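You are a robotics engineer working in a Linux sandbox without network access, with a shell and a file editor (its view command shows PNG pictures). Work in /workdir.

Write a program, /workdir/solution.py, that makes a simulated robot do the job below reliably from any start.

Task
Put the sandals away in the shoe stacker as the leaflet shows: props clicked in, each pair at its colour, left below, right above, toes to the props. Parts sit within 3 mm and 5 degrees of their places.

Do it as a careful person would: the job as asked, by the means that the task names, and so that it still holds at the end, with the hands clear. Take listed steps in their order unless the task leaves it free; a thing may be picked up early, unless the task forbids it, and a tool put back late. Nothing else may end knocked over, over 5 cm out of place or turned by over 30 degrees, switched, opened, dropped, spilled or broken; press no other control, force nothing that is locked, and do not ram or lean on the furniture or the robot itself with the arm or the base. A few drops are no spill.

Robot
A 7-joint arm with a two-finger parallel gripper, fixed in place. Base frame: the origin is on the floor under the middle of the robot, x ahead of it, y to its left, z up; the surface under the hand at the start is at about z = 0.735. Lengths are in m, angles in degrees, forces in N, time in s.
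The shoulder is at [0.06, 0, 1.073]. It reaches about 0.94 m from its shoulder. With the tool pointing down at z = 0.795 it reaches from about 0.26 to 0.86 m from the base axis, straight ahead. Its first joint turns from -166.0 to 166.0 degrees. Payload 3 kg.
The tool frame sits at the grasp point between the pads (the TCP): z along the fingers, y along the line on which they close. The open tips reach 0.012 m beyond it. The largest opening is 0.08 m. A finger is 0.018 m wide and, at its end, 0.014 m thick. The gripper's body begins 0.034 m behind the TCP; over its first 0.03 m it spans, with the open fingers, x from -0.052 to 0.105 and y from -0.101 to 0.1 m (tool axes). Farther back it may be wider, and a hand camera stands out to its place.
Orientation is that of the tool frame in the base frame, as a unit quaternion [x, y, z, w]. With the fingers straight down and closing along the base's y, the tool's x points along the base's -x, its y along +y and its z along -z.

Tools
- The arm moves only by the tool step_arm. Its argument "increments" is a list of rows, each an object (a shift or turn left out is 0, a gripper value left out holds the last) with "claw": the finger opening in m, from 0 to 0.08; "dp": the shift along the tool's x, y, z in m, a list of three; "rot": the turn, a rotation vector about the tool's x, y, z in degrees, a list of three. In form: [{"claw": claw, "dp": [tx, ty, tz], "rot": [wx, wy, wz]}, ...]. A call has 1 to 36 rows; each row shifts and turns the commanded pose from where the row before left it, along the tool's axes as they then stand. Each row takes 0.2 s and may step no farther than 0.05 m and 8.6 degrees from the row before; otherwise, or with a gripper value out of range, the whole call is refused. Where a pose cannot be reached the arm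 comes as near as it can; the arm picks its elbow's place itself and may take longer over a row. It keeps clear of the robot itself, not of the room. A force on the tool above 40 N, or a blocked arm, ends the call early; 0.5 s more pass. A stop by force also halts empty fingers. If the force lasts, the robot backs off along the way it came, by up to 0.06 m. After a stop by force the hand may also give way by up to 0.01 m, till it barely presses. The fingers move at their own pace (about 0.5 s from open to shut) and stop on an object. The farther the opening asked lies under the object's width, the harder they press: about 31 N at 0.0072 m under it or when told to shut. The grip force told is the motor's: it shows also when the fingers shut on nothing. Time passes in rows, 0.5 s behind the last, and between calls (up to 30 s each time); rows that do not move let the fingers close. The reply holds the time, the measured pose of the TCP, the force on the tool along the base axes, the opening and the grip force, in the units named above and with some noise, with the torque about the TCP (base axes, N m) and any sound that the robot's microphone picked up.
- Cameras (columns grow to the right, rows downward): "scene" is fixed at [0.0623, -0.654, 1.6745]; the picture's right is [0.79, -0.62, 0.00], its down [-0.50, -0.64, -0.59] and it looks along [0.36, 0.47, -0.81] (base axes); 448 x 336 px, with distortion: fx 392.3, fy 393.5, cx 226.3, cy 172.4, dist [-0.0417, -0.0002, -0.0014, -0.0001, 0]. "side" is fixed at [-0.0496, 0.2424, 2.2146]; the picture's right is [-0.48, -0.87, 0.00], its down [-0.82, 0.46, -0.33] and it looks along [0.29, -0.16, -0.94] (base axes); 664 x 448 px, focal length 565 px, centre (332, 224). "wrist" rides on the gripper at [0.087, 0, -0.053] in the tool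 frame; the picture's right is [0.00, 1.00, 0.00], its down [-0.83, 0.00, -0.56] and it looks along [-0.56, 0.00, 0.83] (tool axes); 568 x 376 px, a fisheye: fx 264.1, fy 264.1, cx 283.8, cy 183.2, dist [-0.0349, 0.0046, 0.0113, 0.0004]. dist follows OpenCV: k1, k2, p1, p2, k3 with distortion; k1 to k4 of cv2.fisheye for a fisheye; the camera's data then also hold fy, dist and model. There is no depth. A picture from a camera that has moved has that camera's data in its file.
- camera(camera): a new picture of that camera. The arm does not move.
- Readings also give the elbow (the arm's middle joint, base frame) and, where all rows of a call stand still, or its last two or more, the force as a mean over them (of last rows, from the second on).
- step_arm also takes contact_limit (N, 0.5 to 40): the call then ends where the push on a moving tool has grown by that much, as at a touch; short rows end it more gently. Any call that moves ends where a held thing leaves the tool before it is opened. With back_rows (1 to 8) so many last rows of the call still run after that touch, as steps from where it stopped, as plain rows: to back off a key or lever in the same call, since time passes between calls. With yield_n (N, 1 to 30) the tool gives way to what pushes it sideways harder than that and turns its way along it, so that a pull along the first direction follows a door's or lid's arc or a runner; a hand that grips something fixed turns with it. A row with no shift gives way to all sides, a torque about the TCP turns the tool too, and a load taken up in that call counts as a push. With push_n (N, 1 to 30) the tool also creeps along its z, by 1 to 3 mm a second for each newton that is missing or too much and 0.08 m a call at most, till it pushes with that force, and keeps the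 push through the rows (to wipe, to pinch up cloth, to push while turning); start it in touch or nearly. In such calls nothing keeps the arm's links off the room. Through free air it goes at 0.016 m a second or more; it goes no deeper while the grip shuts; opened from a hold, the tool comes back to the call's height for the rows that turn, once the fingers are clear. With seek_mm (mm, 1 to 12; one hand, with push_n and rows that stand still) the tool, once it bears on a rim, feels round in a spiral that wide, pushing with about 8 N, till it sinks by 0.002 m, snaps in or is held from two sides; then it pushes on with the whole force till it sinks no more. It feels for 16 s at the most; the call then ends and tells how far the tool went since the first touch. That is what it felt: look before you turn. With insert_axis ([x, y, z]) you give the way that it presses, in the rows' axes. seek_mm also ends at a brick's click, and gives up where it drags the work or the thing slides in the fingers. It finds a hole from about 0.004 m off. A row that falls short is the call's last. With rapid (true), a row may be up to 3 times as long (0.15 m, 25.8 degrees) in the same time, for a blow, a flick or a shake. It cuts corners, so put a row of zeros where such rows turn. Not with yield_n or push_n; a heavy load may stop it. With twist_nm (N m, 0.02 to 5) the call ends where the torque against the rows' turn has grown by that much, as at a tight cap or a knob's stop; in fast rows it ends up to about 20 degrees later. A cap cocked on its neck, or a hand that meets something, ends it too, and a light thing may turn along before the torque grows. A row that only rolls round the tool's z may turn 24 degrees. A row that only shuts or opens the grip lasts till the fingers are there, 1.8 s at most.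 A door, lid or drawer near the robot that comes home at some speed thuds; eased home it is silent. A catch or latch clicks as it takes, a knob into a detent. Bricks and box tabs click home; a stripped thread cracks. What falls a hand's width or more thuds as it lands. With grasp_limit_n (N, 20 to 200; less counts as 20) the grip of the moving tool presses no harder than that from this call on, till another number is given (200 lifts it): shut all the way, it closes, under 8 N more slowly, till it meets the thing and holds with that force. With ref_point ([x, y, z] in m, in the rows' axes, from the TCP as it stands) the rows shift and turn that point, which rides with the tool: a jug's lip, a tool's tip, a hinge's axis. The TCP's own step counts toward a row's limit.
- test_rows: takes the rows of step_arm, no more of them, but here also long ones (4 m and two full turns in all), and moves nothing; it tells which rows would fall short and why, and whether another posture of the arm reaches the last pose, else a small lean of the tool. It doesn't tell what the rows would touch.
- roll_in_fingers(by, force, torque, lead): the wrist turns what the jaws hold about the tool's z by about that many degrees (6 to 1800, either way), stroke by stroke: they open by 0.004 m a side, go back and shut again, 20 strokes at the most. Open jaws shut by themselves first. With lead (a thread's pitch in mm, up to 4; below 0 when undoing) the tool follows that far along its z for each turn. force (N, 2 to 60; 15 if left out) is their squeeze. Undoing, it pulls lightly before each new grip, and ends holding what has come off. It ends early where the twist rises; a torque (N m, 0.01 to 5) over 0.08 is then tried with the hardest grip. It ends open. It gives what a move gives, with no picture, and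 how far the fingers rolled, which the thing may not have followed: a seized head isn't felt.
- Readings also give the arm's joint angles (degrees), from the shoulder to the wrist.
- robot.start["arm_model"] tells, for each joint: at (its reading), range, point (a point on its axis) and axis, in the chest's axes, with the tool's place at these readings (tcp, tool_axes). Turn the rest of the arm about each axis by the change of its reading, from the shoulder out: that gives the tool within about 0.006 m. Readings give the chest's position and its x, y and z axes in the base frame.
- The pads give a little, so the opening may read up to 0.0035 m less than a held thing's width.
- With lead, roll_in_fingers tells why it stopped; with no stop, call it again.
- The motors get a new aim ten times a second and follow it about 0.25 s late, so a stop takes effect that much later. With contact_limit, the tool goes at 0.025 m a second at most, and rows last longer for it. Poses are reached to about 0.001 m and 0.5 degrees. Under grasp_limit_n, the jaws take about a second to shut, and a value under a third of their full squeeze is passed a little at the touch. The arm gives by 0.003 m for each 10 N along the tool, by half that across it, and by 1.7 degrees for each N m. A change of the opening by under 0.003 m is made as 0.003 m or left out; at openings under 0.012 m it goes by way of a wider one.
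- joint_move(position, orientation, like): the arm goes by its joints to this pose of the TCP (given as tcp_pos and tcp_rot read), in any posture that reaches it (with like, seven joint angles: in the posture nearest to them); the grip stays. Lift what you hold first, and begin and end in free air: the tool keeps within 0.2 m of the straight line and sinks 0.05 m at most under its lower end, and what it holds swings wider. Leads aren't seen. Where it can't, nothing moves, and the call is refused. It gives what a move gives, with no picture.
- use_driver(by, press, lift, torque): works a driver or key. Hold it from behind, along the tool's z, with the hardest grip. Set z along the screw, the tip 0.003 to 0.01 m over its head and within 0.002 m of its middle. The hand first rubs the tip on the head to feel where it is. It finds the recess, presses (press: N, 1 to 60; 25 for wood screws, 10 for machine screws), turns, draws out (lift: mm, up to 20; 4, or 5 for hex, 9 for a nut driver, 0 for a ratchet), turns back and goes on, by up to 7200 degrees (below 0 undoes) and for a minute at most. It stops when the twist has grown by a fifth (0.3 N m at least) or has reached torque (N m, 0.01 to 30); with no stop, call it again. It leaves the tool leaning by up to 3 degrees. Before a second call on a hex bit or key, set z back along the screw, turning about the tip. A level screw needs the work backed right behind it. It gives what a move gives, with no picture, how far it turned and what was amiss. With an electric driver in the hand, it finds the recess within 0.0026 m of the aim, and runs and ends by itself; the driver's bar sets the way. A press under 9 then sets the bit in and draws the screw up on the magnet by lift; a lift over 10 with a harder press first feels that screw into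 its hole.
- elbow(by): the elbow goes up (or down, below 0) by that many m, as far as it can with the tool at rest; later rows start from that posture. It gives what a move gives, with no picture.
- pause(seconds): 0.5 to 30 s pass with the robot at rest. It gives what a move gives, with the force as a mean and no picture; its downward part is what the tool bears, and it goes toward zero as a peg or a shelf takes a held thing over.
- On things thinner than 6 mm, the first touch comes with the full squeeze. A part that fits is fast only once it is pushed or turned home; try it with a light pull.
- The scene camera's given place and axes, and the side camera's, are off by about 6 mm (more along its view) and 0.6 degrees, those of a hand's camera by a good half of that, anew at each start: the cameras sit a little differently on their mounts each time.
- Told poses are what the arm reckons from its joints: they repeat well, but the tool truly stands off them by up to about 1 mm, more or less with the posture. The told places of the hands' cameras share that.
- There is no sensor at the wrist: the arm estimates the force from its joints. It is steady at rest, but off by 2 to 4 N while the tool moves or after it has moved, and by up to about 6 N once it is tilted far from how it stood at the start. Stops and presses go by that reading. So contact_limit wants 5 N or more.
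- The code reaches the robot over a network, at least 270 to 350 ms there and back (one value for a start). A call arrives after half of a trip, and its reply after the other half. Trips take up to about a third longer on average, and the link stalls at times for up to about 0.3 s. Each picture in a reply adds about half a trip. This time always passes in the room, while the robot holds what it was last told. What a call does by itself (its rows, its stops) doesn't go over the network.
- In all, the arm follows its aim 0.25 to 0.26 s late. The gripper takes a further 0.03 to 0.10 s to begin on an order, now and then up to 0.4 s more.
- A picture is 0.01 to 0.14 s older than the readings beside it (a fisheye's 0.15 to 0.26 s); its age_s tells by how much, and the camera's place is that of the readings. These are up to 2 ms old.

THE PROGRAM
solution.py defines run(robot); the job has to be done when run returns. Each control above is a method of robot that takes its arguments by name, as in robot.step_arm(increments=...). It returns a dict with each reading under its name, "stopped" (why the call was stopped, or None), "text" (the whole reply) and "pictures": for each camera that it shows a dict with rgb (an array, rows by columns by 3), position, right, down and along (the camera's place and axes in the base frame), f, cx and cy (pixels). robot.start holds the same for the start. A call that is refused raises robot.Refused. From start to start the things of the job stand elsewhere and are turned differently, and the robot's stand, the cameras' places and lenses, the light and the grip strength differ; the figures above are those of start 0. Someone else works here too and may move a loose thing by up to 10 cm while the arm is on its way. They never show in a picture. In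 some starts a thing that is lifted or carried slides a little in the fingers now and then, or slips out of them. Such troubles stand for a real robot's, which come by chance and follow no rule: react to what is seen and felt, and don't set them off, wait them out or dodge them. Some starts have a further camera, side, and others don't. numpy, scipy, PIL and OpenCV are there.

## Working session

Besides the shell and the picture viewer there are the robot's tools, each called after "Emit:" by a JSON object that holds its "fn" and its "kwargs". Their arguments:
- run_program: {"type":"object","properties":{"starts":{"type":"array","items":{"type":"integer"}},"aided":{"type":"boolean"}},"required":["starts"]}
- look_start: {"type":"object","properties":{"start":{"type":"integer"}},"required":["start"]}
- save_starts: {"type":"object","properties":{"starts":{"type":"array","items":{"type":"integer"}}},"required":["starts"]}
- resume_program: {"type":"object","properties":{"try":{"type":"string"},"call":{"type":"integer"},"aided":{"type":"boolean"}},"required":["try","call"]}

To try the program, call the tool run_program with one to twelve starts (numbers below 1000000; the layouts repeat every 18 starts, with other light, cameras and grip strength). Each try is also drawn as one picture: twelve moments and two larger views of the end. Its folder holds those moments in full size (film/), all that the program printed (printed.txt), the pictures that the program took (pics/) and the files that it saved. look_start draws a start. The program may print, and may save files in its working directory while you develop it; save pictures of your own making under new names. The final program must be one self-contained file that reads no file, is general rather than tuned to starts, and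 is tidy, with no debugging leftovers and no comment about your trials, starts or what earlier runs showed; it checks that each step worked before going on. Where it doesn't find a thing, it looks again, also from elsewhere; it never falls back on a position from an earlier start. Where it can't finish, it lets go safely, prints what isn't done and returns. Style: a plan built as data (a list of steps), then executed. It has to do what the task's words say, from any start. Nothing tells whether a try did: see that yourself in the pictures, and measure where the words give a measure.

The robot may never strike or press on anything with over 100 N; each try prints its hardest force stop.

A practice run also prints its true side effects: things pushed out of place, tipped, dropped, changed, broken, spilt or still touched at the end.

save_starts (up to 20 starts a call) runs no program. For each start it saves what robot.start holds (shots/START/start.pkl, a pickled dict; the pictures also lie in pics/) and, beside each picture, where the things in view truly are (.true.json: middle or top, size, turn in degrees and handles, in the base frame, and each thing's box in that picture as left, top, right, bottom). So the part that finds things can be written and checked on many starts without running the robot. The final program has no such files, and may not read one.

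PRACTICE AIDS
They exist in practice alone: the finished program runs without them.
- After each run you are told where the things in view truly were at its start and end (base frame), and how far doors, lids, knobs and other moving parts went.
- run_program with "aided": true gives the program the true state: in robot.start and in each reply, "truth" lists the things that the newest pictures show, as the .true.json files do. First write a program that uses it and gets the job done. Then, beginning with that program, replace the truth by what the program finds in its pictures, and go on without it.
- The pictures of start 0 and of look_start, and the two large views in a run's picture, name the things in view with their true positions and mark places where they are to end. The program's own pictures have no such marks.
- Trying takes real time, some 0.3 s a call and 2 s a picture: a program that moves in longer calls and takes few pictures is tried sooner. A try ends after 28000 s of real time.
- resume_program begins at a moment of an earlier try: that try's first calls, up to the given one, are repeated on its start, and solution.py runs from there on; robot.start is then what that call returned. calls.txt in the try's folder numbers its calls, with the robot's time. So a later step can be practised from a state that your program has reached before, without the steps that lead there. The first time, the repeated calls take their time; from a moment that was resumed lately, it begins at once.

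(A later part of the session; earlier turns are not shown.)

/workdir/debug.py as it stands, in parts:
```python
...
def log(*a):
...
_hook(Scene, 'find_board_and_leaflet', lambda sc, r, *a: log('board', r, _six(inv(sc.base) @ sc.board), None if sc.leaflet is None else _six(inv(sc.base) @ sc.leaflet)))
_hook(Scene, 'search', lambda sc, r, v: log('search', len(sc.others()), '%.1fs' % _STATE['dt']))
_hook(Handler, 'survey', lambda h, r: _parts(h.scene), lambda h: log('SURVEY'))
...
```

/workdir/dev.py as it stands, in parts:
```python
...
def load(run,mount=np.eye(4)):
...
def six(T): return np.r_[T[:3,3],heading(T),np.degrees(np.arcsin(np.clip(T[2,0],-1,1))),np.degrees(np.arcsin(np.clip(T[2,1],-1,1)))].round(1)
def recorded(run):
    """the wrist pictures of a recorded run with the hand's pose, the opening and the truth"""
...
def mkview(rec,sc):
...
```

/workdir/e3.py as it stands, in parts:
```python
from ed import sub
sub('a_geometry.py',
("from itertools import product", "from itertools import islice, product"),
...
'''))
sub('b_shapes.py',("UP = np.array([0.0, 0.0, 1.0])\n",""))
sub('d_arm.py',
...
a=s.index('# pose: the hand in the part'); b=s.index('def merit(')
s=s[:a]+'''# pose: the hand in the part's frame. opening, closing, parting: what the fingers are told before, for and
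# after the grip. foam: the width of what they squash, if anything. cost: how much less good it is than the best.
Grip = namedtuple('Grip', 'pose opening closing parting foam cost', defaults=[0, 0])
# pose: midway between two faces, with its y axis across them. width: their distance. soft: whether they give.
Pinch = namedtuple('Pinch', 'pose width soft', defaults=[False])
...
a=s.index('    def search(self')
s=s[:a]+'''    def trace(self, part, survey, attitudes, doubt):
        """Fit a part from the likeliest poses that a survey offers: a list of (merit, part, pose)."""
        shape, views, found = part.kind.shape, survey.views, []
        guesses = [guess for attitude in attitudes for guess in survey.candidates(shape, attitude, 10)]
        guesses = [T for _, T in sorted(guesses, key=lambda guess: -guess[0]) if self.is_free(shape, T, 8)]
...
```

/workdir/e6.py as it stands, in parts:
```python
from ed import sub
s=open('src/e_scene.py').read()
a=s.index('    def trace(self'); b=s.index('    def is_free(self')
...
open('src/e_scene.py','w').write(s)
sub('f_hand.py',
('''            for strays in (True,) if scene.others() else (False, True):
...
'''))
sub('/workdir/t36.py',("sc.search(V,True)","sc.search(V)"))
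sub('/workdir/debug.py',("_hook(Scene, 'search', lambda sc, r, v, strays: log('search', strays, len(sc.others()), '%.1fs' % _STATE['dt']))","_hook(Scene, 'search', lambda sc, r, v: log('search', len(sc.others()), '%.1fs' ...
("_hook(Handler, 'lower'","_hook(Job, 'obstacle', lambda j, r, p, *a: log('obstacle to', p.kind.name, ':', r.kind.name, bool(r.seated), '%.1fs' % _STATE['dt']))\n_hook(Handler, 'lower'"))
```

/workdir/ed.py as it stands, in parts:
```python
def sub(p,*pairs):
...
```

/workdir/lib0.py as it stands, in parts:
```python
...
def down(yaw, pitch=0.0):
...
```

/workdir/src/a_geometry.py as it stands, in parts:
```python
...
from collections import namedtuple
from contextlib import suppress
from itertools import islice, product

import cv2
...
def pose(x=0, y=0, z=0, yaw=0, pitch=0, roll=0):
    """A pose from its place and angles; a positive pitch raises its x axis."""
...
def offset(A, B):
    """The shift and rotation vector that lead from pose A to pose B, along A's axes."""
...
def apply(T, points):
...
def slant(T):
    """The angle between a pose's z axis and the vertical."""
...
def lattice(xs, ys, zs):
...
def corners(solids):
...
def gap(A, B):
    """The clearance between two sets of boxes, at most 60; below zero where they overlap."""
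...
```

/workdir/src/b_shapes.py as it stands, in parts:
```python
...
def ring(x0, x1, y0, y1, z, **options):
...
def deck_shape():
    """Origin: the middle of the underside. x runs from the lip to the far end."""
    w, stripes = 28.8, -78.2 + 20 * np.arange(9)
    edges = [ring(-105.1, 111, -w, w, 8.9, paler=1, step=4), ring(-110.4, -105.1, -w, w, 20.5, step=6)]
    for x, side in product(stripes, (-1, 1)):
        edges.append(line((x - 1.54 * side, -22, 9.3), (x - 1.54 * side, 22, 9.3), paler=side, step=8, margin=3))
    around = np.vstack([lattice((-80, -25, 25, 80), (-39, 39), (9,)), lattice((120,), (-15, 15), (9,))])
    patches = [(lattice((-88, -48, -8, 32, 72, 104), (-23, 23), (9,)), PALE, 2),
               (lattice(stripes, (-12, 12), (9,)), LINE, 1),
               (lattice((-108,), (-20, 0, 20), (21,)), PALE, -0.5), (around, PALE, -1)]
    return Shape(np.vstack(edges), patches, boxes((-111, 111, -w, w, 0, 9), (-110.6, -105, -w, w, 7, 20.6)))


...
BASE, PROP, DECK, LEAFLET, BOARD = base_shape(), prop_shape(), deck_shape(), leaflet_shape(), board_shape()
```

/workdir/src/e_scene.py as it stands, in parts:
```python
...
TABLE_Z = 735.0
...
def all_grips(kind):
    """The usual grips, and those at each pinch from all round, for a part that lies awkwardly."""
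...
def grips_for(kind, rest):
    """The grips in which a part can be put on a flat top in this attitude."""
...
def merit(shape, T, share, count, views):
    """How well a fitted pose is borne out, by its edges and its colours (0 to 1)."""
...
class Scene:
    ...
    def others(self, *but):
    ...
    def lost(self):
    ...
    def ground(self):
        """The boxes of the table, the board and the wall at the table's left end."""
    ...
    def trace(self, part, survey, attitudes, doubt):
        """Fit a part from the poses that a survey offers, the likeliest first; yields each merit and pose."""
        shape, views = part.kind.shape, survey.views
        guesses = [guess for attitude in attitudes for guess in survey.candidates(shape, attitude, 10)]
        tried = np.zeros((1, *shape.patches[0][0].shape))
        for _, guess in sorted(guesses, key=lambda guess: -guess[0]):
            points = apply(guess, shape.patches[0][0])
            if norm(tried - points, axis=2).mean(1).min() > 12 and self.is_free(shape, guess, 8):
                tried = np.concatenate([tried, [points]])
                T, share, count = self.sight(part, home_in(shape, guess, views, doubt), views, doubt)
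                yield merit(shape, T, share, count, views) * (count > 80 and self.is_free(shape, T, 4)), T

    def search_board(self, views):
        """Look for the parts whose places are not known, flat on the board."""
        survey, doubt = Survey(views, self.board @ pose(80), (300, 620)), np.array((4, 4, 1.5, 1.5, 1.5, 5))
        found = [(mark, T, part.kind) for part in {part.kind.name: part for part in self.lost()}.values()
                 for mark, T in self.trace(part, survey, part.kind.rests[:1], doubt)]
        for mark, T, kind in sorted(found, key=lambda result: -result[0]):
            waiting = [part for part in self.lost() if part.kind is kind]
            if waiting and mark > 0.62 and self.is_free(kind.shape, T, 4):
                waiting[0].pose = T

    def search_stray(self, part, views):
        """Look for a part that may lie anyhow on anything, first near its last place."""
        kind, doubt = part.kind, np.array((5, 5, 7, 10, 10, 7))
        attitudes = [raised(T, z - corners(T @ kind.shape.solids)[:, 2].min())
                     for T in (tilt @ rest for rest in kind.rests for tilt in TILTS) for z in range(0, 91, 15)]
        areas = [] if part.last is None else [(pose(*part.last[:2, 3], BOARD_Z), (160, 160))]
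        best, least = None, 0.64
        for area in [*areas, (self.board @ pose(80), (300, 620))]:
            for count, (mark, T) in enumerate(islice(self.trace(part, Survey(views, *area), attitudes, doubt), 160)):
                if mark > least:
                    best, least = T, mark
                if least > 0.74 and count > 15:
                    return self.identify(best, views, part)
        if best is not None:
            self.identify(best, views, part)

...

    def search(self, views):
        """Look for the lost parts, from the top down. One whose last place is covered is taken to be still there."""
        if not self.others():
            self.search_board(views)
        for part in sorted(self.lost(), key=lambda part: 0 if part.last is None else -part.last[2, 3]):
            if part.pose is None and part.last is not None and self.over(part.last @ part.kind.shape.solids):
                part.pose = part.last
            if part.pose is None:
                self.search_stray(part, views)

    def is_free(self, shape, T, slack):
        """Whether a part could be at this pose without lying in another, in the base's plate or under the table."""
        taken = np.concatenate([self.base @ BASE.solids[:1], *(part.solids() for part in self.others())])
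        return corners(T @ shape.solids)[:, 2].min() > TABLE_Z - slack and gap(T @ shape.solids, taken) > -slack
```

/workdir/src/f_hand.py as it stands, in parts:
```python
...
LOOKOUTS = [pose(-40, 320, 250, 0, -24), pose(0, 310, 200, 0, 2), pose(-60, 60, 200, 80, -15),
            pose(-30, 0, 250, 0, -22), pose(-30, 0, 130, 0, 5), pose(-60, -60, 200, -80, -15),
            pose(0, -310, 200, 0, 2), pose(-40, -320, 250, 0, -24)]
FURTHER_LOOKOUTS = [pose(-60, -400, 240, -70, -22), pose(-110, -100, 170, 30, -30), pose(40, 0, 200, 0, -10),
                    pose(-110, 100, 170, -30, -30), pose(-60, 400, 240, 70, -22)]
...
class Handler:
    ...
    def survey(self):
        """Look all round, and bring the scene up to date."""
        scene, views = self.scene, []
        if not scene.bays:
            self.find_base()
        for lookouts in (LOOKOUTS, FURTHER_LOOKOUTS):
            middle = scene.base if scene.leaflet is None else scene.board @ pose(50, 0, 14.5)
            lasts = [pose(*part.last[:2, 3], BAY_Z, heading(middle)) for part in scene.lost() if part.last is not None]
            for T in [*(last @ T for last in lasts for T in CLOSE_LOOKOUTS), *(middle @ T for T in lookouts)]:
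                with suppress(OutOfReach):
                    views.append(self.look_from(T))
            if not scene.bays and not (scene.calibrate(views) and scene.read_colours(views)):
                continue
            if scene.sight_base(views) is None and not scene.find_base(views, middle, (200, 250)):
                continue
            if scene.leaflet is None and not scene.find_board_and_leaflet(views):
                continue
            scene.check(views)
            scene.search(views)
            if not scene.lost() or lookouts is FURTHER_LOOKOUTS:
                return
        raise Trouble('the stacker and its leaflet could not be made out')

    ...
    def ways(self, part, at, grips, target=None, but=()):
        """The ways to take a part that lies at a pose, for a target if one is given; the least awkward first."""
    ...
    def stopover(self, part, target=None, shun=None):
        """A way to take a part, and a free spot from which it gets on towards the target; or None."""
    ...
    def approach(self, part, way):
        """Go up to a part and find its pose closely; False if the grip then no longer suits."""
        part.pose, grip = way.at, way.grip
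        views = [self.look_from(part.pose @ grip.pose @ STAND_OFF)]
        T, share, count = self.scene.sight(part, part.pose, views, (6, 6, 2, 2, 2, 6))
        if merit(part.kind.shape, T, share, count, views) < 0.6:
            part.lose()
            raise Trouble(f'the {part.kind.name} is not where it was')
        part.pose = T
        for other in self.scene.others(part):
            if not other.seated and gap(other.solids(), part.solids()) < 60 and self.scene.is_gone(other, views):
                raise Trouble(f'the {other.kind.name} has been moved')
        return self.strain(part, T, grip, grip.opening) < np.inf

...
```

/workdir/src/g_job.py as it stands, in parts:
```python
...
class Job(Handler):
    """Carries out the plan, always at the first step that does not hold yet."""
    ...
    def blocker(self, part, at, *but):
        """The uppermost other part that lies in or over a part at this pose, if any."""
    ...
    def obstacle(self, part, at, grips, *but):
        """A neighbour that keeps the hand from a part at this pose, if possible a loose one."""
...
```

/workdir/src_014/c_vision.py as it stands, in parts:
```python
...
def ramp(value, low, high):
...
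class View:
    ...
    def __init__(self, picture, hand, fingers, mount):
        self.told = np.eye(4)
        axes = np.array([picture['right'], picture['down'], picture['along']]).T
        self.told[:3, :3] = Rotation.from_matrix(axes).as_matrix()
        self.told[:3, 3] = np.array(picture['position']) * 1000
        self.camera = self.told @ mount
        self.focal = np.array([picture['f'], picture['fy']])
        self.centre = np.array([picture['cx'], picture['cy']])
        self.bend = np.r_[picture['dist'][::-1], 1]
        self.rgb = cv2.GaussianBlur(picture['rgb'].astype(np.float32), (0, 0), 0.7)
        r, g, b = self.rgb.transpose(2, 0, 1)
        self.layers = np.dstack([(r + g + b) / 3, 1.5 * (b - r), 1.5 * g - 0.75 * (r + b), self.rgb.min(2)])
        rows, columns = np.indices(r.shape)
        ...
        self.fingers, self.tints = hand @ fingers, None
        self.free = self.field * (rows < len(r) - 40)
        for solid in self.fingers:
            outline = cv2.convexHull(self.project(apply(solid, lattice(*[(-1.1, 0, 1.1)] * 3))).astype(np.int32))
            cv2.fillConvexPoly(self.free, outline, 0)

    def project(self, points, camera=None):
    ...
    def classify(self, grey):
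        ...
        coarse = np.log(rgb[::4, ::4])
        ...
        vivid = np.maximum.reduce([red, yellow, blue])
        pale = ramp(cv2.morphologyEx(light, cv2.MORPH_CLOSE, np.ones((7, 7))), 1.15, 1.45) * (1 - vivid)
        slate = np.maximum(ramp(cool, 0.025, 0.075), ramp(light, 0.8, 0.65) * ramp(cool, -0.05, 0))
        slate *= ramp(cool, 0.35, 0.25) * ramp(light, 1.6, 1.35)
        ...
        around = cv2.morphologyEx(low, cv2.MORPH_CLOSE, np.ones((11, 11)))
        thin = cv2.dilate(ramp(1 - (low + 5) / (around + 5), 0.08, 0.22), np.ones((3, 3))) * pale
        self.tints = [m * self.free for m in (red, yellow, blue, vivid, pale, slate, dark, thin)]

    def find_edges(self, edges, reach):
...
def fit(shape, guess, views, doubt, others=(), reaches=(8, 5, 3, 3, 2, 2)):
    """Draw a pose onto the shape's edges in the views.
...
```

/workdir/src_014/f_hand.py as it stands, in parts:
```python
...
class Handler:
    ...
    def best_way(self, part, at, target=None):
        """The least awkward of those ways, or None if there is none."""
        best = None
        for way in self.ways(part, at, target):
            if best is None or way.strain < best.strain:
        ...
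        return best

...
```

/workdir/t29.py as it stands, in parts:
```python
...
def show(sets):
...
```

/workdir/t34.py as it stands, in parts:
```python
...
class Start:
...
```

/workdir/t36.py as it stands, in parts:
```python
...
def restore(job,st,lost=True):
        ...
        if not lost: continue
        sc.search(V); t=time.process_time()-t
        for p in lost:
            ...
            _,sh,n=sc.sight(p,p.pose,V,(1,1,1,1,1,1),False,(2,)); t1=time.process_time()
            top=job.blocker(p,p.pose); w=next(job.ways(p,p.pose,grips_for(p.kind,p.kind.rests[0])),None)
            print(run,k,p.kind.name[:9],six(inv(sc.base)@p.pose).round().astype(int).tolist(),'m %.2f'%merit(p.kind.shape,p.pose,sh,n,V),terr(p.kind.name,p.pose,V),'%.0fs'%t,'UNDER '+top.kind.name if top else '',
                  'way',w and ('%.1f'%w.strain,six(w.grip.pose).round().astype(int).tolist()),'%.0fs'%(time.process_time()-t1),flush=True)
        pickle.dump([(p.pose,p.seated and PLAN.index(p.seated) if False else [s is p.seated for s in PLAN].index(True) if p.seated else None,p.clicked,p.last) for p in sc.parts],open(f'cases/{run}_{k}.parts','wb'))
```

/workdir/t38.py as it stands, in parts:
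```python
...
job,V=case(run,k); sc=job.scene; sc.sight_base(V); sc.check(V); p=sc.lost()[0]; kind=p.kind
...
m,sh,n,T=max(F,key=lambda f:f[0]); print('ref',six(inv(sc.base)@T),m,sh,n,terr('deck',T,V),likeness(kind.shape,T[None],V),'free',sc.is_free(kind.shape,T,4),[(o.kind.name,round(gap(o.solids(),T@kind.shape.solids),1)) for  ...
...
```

View /workdir/v/c.png

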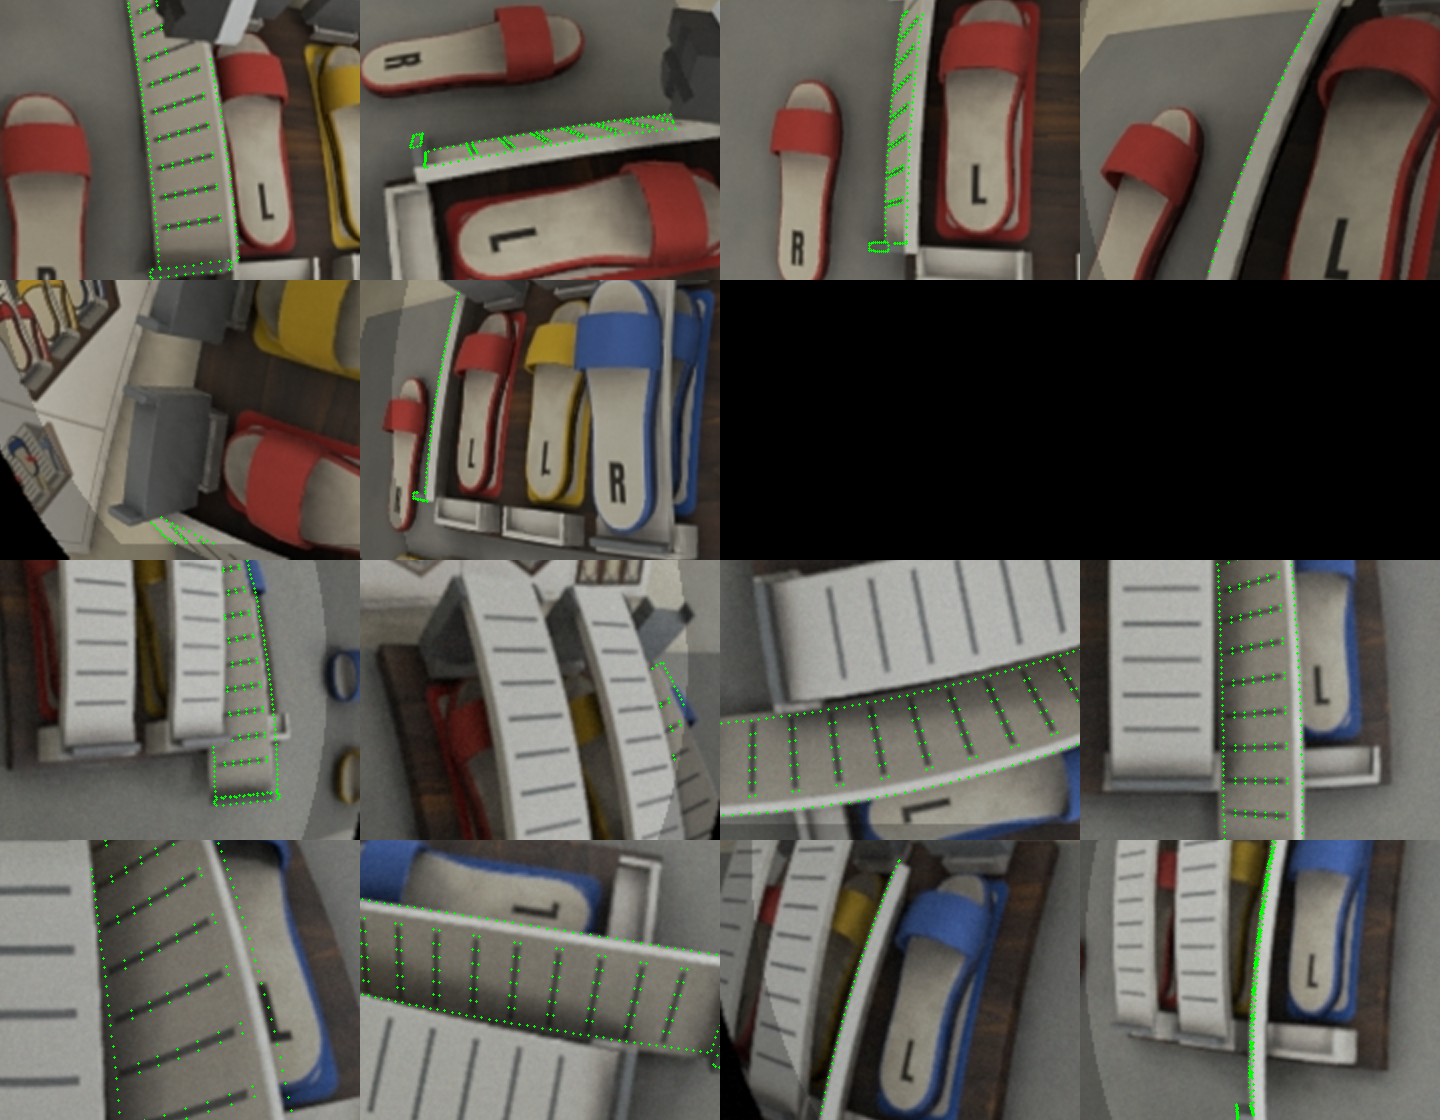

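```bash
cd /workdir; cat > e7.py <<'E'
from ed import sub
sub('a_geometry.py',("from contextlib import suppress\n","from contextlib import suppress\nfrom copy import copy\n"))
sub('c_vision.py',
('''        self.free = self.field * (rows < len(r) - 40)
        for solid in self.fingers:
            outline = cv2.convexHull(self.project(apply(solid, lattice(*[(-1.1, 0, 1.1)] * 3))).astype(np.int32))
            cv2.fillConvexPoly(self.free, outline, 0)
''','''        self.free = self.field * (rows < len(r) - 40) * self.beside(self.fingers)

    def beside(self, solids):
        """A map that is 0 where the boxes show and 1 elsewhere."""
        mask = np.ones_like(self.field)
        for solid in solids:
            outline = cv2.convexHull(self.project(apply(solid, lattice(*[(-1.1, 0, 1.1)] * 3))).astype(np.int32))
            cv2.fillConvexPoly(mask, outline, 0)
        return mask

    def without(self, solids):
        """This view with the tints blanked where the boxes show."""
        view, mask = copy(self), self.beside(solids)
        view.free, view.tints = self.free * mask, [tint * mask for tint in self.tints]
        return view
'''),
('''        pale = ramp(cv2.morphologyEx(light, cv2.MORPH_CLOSE, np.ones((7, 7))), 1.15, 1.45) * (1 - vivid)
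''','''        unlined = cv2.morphologyEx(light, cv2.MORPH_CLOSE, np.ones((7, 7)))
        pale = ramp(unlined, 1.15, 1.45) * (1 - vivid)
'''),
('''np.ones((3, 3))) * pale
''','''np.ones((3, 3)))
        thin *= ramp(unlined, 0.6, 0.9) * (1 - vivid)
'''))
sub('b_shapes.py',
('''ring(-110.4, -105.1, -w, w, 20.5, step=6)]
''','''ring(-110.4, -105.1, -w, w, 20.5, step=6),
             ring(-111, 111, -w, w, 0.4, paler='up', step=5)]
'''))
sub('e_scene.py',
('''        areas = [] if''','''        alike = [box for other in self.others() if other.kind is kind for box in other.solids()]
        views = [view.without(alike) for view in views]
        areas = [] if'''),
('''    def is_free(self, shape, T, slack):
        """Whether a part could be at this pose without lying in another, in the base's plate or under the table."""
        taken = np.concatenate([self.base @ BASE.solids[:1], *(part.solids() for part in self.others())])
        return corners(T @ shape.solids)[:, 2].min() > TABLE_Z - slack and gap(T @ shape.solids, taken) > -slack
''','''    def could_lie(self, part, T, slack):
        """Whether a lost part could lie at this pose: on something, and not in another part or the base's plate."""
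        solids = T @ part.kind.shape.solids
        taken = np.concatenate([self.ground(), self.base @ BASE.solids[:1], *(other.solids() for other in self.others())])
        unsure = [other.last @ other.kind.shape.solids for other in self.lost()
                  if other is not part and other.last is not None]
        return gap(solids, taken) > -slack and gap(solids, np.concatenate([taken, self.solids(), *unsure])) < 1.5 * slack
'''),
("self.is_free(shape, guess, 8)","self.could_lie(part, guess, 10)"),
("self.is_free(shape, T, 4))","self.could_lie(part, T, 5))"),
("self.is_free(kind.shape, T, 4)","self.could_lie(waiting[0], T, 5)"))
E
python3 e7.py; sed -i 's/sc.is_free(kind.shape,\([a-zA-Z]*\),\([48]\))/sc.could_lie(p,\1,\2+1)/g' t38.py; cat > t39.py <<'E'
"""deck fit errors in close views, with and without the underside's edges"""
from t36 import *
new=DECK; old=DECK._replace(edges=DECK.edges[abs(DECK.edges[:,2]-0.4)>0.01]); E={}
for run in sys.argv[1:]:
    C=pickle.load(open(f'cases/{run}.pkl','rb')); R=recorded(run); job=Job(Start(run)); restore(job,C[0][1]); sc=job.scene
    for r in R[9:]:
        ts=[t for t in r[3] or [] if t['name']=='stacker deck' and t['tilt'] in (0,13) and norm(np.array(t['centre'])*1000-r[1][:3,3])<110]
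        for t in ts:
            v=mkview(r,sc); T=pose(*np.array(t['centre'])*1000,t['yaw']+90,t['tilt'])@pose(z=-10.4); held=r[2]<60 and norm(np.array(t['centre'])*1000-r[1][:3,3])<60
            if r[2]<60 and not held: continue
            key='held' if held else 'flat' if t['tilt']==0 else 'seated'
            for name,sh in (('old',old),('new',new)):
                F,s,n=fit(sh,T@pose(1,1,0,1),[v],(3,1.5,3,1.5,4,2) if held else (4,4,1.5,2,2,4),(),(8,5,3,3,2,2)); E.setdefault((key,name),[]).append([*offset(T,F),s,n,merit(sh,F,s,n,[v])])
for k in sorted(E): a=np.array(E[k]); print(k,len(a),np.median(a,0),a.std(0)[:6],a[:,6].min().round(2))
E
export OMP_NUM_THREADS=1; python3 t38.py 012_start8 2 v/a.png | cut -c1-260; python3 t38.py 014_start50 7 v/b.png | cut -c1-260; python3 t39.py 014_start41 014_start38 014_start46 014_start53 014_start50
```

```text
[0.361, 0.648, 0.772] -44.0 50 [0.743, 0.801] ['deck'] [  2.8 156.5 114.2  -0.2   9.4  -0.2]
ref [ 16.7 151.7   8.5   1.2   0.1 -49.9] 0.6779446632343036 0.740050545383659 1069 err [-0.2 -0.   0.5] yaw 0.3 tilt 49.9/50 [[0.32 0.49 0.95 0.8 ]] free True [('prop', np.float64(0.1))]
630 [1.21, 1.19, 1.15, 1.14, 1.13]
[(13, 1.08, np.False_, [-37.0, -3.0, -5.0, -0.0, -5.0, 4.0]), (52, 0.99, np.True_, [6.0, -2.0, -3.0, -0.0, 1.0, -1.0]), (83, 0.95, np.False_, [-23.0, -17.0, 2.0, -0.0, 1.0, -1.0]), (93, 0.94, np.True_, [0.0, -2.0, 4.0, 25.0, 1.0, -1.0]), (246, 0.87, np.True_, 
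[0.395, 0.451, 0.785] -45.0 47 [0.757, 0.814] ['deck'] [-15.6 -70.6 113.7 -11.6  10.7  -0. ]
ref [-48.  -61.5  21.9  -0.6   0.6 -47.3] 0.6116973991662827 0.6488974561015625 1776 err [ 0.9 -1.9  1.8] yaw -0.9 tilt 47.3/47 [[0.32 0.62 1.   0.6 ]] free True [('left blue sandal', np.float64(4.9))]
630 [2.48, 2.26, 2.13, 2.04, 2.02]
[(124, 1.49, np.True_, [1.0, -5.0, -4.0, -3.0, 0.0, 1.0]), (321, 1.32, np.True_, [1.0, -1.0, 7.0, 22.0, 0.0, 1.0])]
('flat', 'new') 20 [  0.41  -0.07   0.76   0.04   0.1   -0.04   0.96 265.     0.94] [0.46 0.65 0.34 0.11 0.12 0.18] 0.66
('flat', 'old') 20 [  0.25  -0.07   0.85   0.03   0.13  -0.04   0.97 252.     0.95] [0.45 0.65 0.34 0.09 0.11 0.17] 0.67
('held', 'new') 41 [  0.62   0.06   0.28   0.02   0.15  -0.08   0.79 203.     0.71] [0.66 0.69 0.78 0.2  0.38 0.33] 0.16
('held', 'old') 41 [  0.5    0.09   0.24  -0.02   0.19  -0.03   0.78 198.     0.7 ] [0.69 0.68 0.73 0.21 0.47 0.36] 0.16
('seated', 'new') 24 [ -0.09  -0.07   0.86  -0.14   0.64  -0.16   0.92 266.     0.9 ] [0.64 0.73 0.35 0.1  0.26 0.17] 0.45
('seated', 'old') 24 [ -0.09  -0.07   0.86  -0.14   0.64  -0.16   0.93 257.5    0.92] [0.64 0.73 0.35 0.1  0.26 0.17] 0.45
```

```bash
cd /workdir; cat > e8.py <<'E'
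from ed import sub
sub('e_scene.py',
('''    def search_stray(self, part, views):''','''    def search_stray(self, part, views, least):'''),
('''        best, least = None, 0.64
''','''        best = None
'''),
('''    def search(self, views):
        """Look for the lost parts, from the top down. One whose last place is covered is taken to be still there."""
''','''    def search(self, views, least):
        """Look for the lost parts, from the top down, and accept what has at least this merit.

        A part whose last place is covered is taken to be still there.
        """
'''),
("self.search_stray(part, views)","self.search_stray(part, views, least)"))
sub('f_hand.py',("for lookouts in (LOOKOUTS, FURTHER_LOOKOUTS):","for lookouts, least in ((LOOKOUTS, 0.7), (FURTHER_LOOKOUTS, 0.55)):"),
("scene.search(views)","scene.search(views, least)"),
("        if merit(part.kind.shape, T, share, count, views) < 0.6:","        if merit(part.kind.shape, T, share, count, views) < (0.6 if slant(T) < 15 else 0.5):"))
sub('/workdir/debug.py',("lambda sc, r, v: log('search'","lambda sc, r, v, least: log('search'"))
sub('/workdir/t36.py',("sc.search(V)","sc.search(V,0.55)"),
("""top=job.blocker(p,p.pose); w=next(job.ways(p,p.pose,grips_for(p.kind,p.kind.rests[0])),None)""","""top=job.blocker(p,p.pose); f=None if top else job.stopover(p); w=f and f[0]; extra=six(inv(sc.base)@f[1]).round().astype(int).tolist() if f else ''
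            if not top and not f:
                try: extra='obstacle '+job.obstacle(p,p.pose,all_grips(p.kind)).kind.name
                except Trouble as e: extra=str(e)"""),
("""six(w.grip.pose).round().astype(int).tolist()),""","""six(w.grip.pose).round().astype(int).tolist(),round(w.grip.opening)),extra,"""))
E
python3 e8.py; export OMP_NUM_THREADS=1 OPENBLAS_NUM_THREADS=1; echo 014_start50:7 014_start36:2 012_start8:2 014_start40:1,2,3 014_start38:1,2 | tr ' ' '\n' | timeout 570 xargs -P2 -n1 python3 t36.py 2>&1 | cut -c1-230
```

```text
014_start36 2 prop [270, 133, 91, -125, 62, -24] m 0.71 err [-159.3  116.8   44.9] yaw 55.0 tilt 103.5/0 95s  way None the hand cannot get at the prop 3s
014_start50 7 deck [223, -121, -18, 96, 0, -15] m 0.62 err [-144.8 -205.5  -61.2] yaw 95.8 tilt 15.3/13 163s  way None the hand cannot get at the deck 1s
014_start40 1 prop [71, 167, 30, -167, 0, 90] m 0.81 err [-0.8  0.6  0.4] yaw -2.0 tilt 89.8/90 12s  way ('6.9', [0, -23, 57, 90, 22, 0], 33) [-149, 225, -14, 0, 0, 0] 2s
014_start40 2 prop [4, 289, 13, 12, 55, 35] m 0.80 err [-0.3 -0.3  1.3] yaw 0.6 tilt 90.5/90 20s  way ('5.6', [8, 2, 32, 0, 0, 90], 80) [-112, 300, -6, 0, 90, 0] 20s
012_start8 2 deck [253, -166, 66, -20, -27, -8] m 0.69 err [263.1  27.5  21.5] yaw -20.1 tilt 28.1/13 140s  way None obstacle deck 1s
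014_start38 1 prop [57, 156, 7, -87, 87, 0] m 0.85 err [0.4 0.6 0.7] yaw 0.0 tilt 93.0/93 11s  way ('5.1', [8, 0, 42, 180, 90, 0], 80) [-131, 344, -7, 150, 90, 0] 22s
014_start40 3 prop [-1, 303, -6, 16, 90, 0] m 0.83 err [ 0.8 -0.8  0.5] yaw 0.1 tilt 90.2/90 10s  way ('5.2', [8, 0, 32, 0, 0, 90], 80) [-24, 362, -6, 90, 90, 0] 53s
014_start38 2 prop [35, 188, 3, -66, 90, 0] m 0.84 err [ 1.4 -0.3  0.8] yaw 0.0 tilt 89.8/90 11s  way ('9.8', [8, 0, 59, 0, -79, 0], 80) [-124, 301, -14, 0, 0, 0] 3s
```

```bash
cd /workdir; ls; wc -l src/*.py; cat build.sh
```

```text
aided1.py
boxfit.py
build.sh
cal0.npy
cal0.py
cases
d0.npy
debug.py
dev.py
e2.py
e3.py
e4.py
e5.py
e6.py
e7.py
e8.py
ed.py
exp1.py
f1.py
f2.py
f3.py
f4.py
geo.py
kin.py
lay.py
leaf.pkl
lg.sh
lib0.py
lib1.py
mkcases.py
mont.py
pics
refine.py
refine2.py
replay.py
runs
shots
solution.py
sp.pkl
src
src_014
start0
stress.py
t1.py
t10.py
t11.py
t12.py
t13.py
t14.py
t15.py
t16.py
t17.py
t18.py
t19.py
t2.py
t20.py
t21.py
t22.py
t23.py
t24.py
t25.py
t26.py
t27.py
t28.py
t29.py
t3.py
t30.py
t31.py
t32.py
t33.py
t34.py
t35.py
t36.py
t37.py
t38.py
t39.py
t4.py
t5.py
t6.py
t7.py
t8.py
t9.py
tp.py
undist.py
v
  121 src/a_geometry.py
  160 src/b_shapes.py
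  213 src/c_vision.py
  195 src/d_arm.py
  328 src/e_scene.py
  330 src/f_hand.py
  146 src/g_job.py
 1493 total
#!/bin/sh
cd /workdir
if [ "$1" = final ]; then cat src/*.py > solution.py; else cat src/*.py debug.py $1 > solution.py; fi
python3 -c "import ast;ast.parse(open('solution.py').read())" && wc -l solution.py
```

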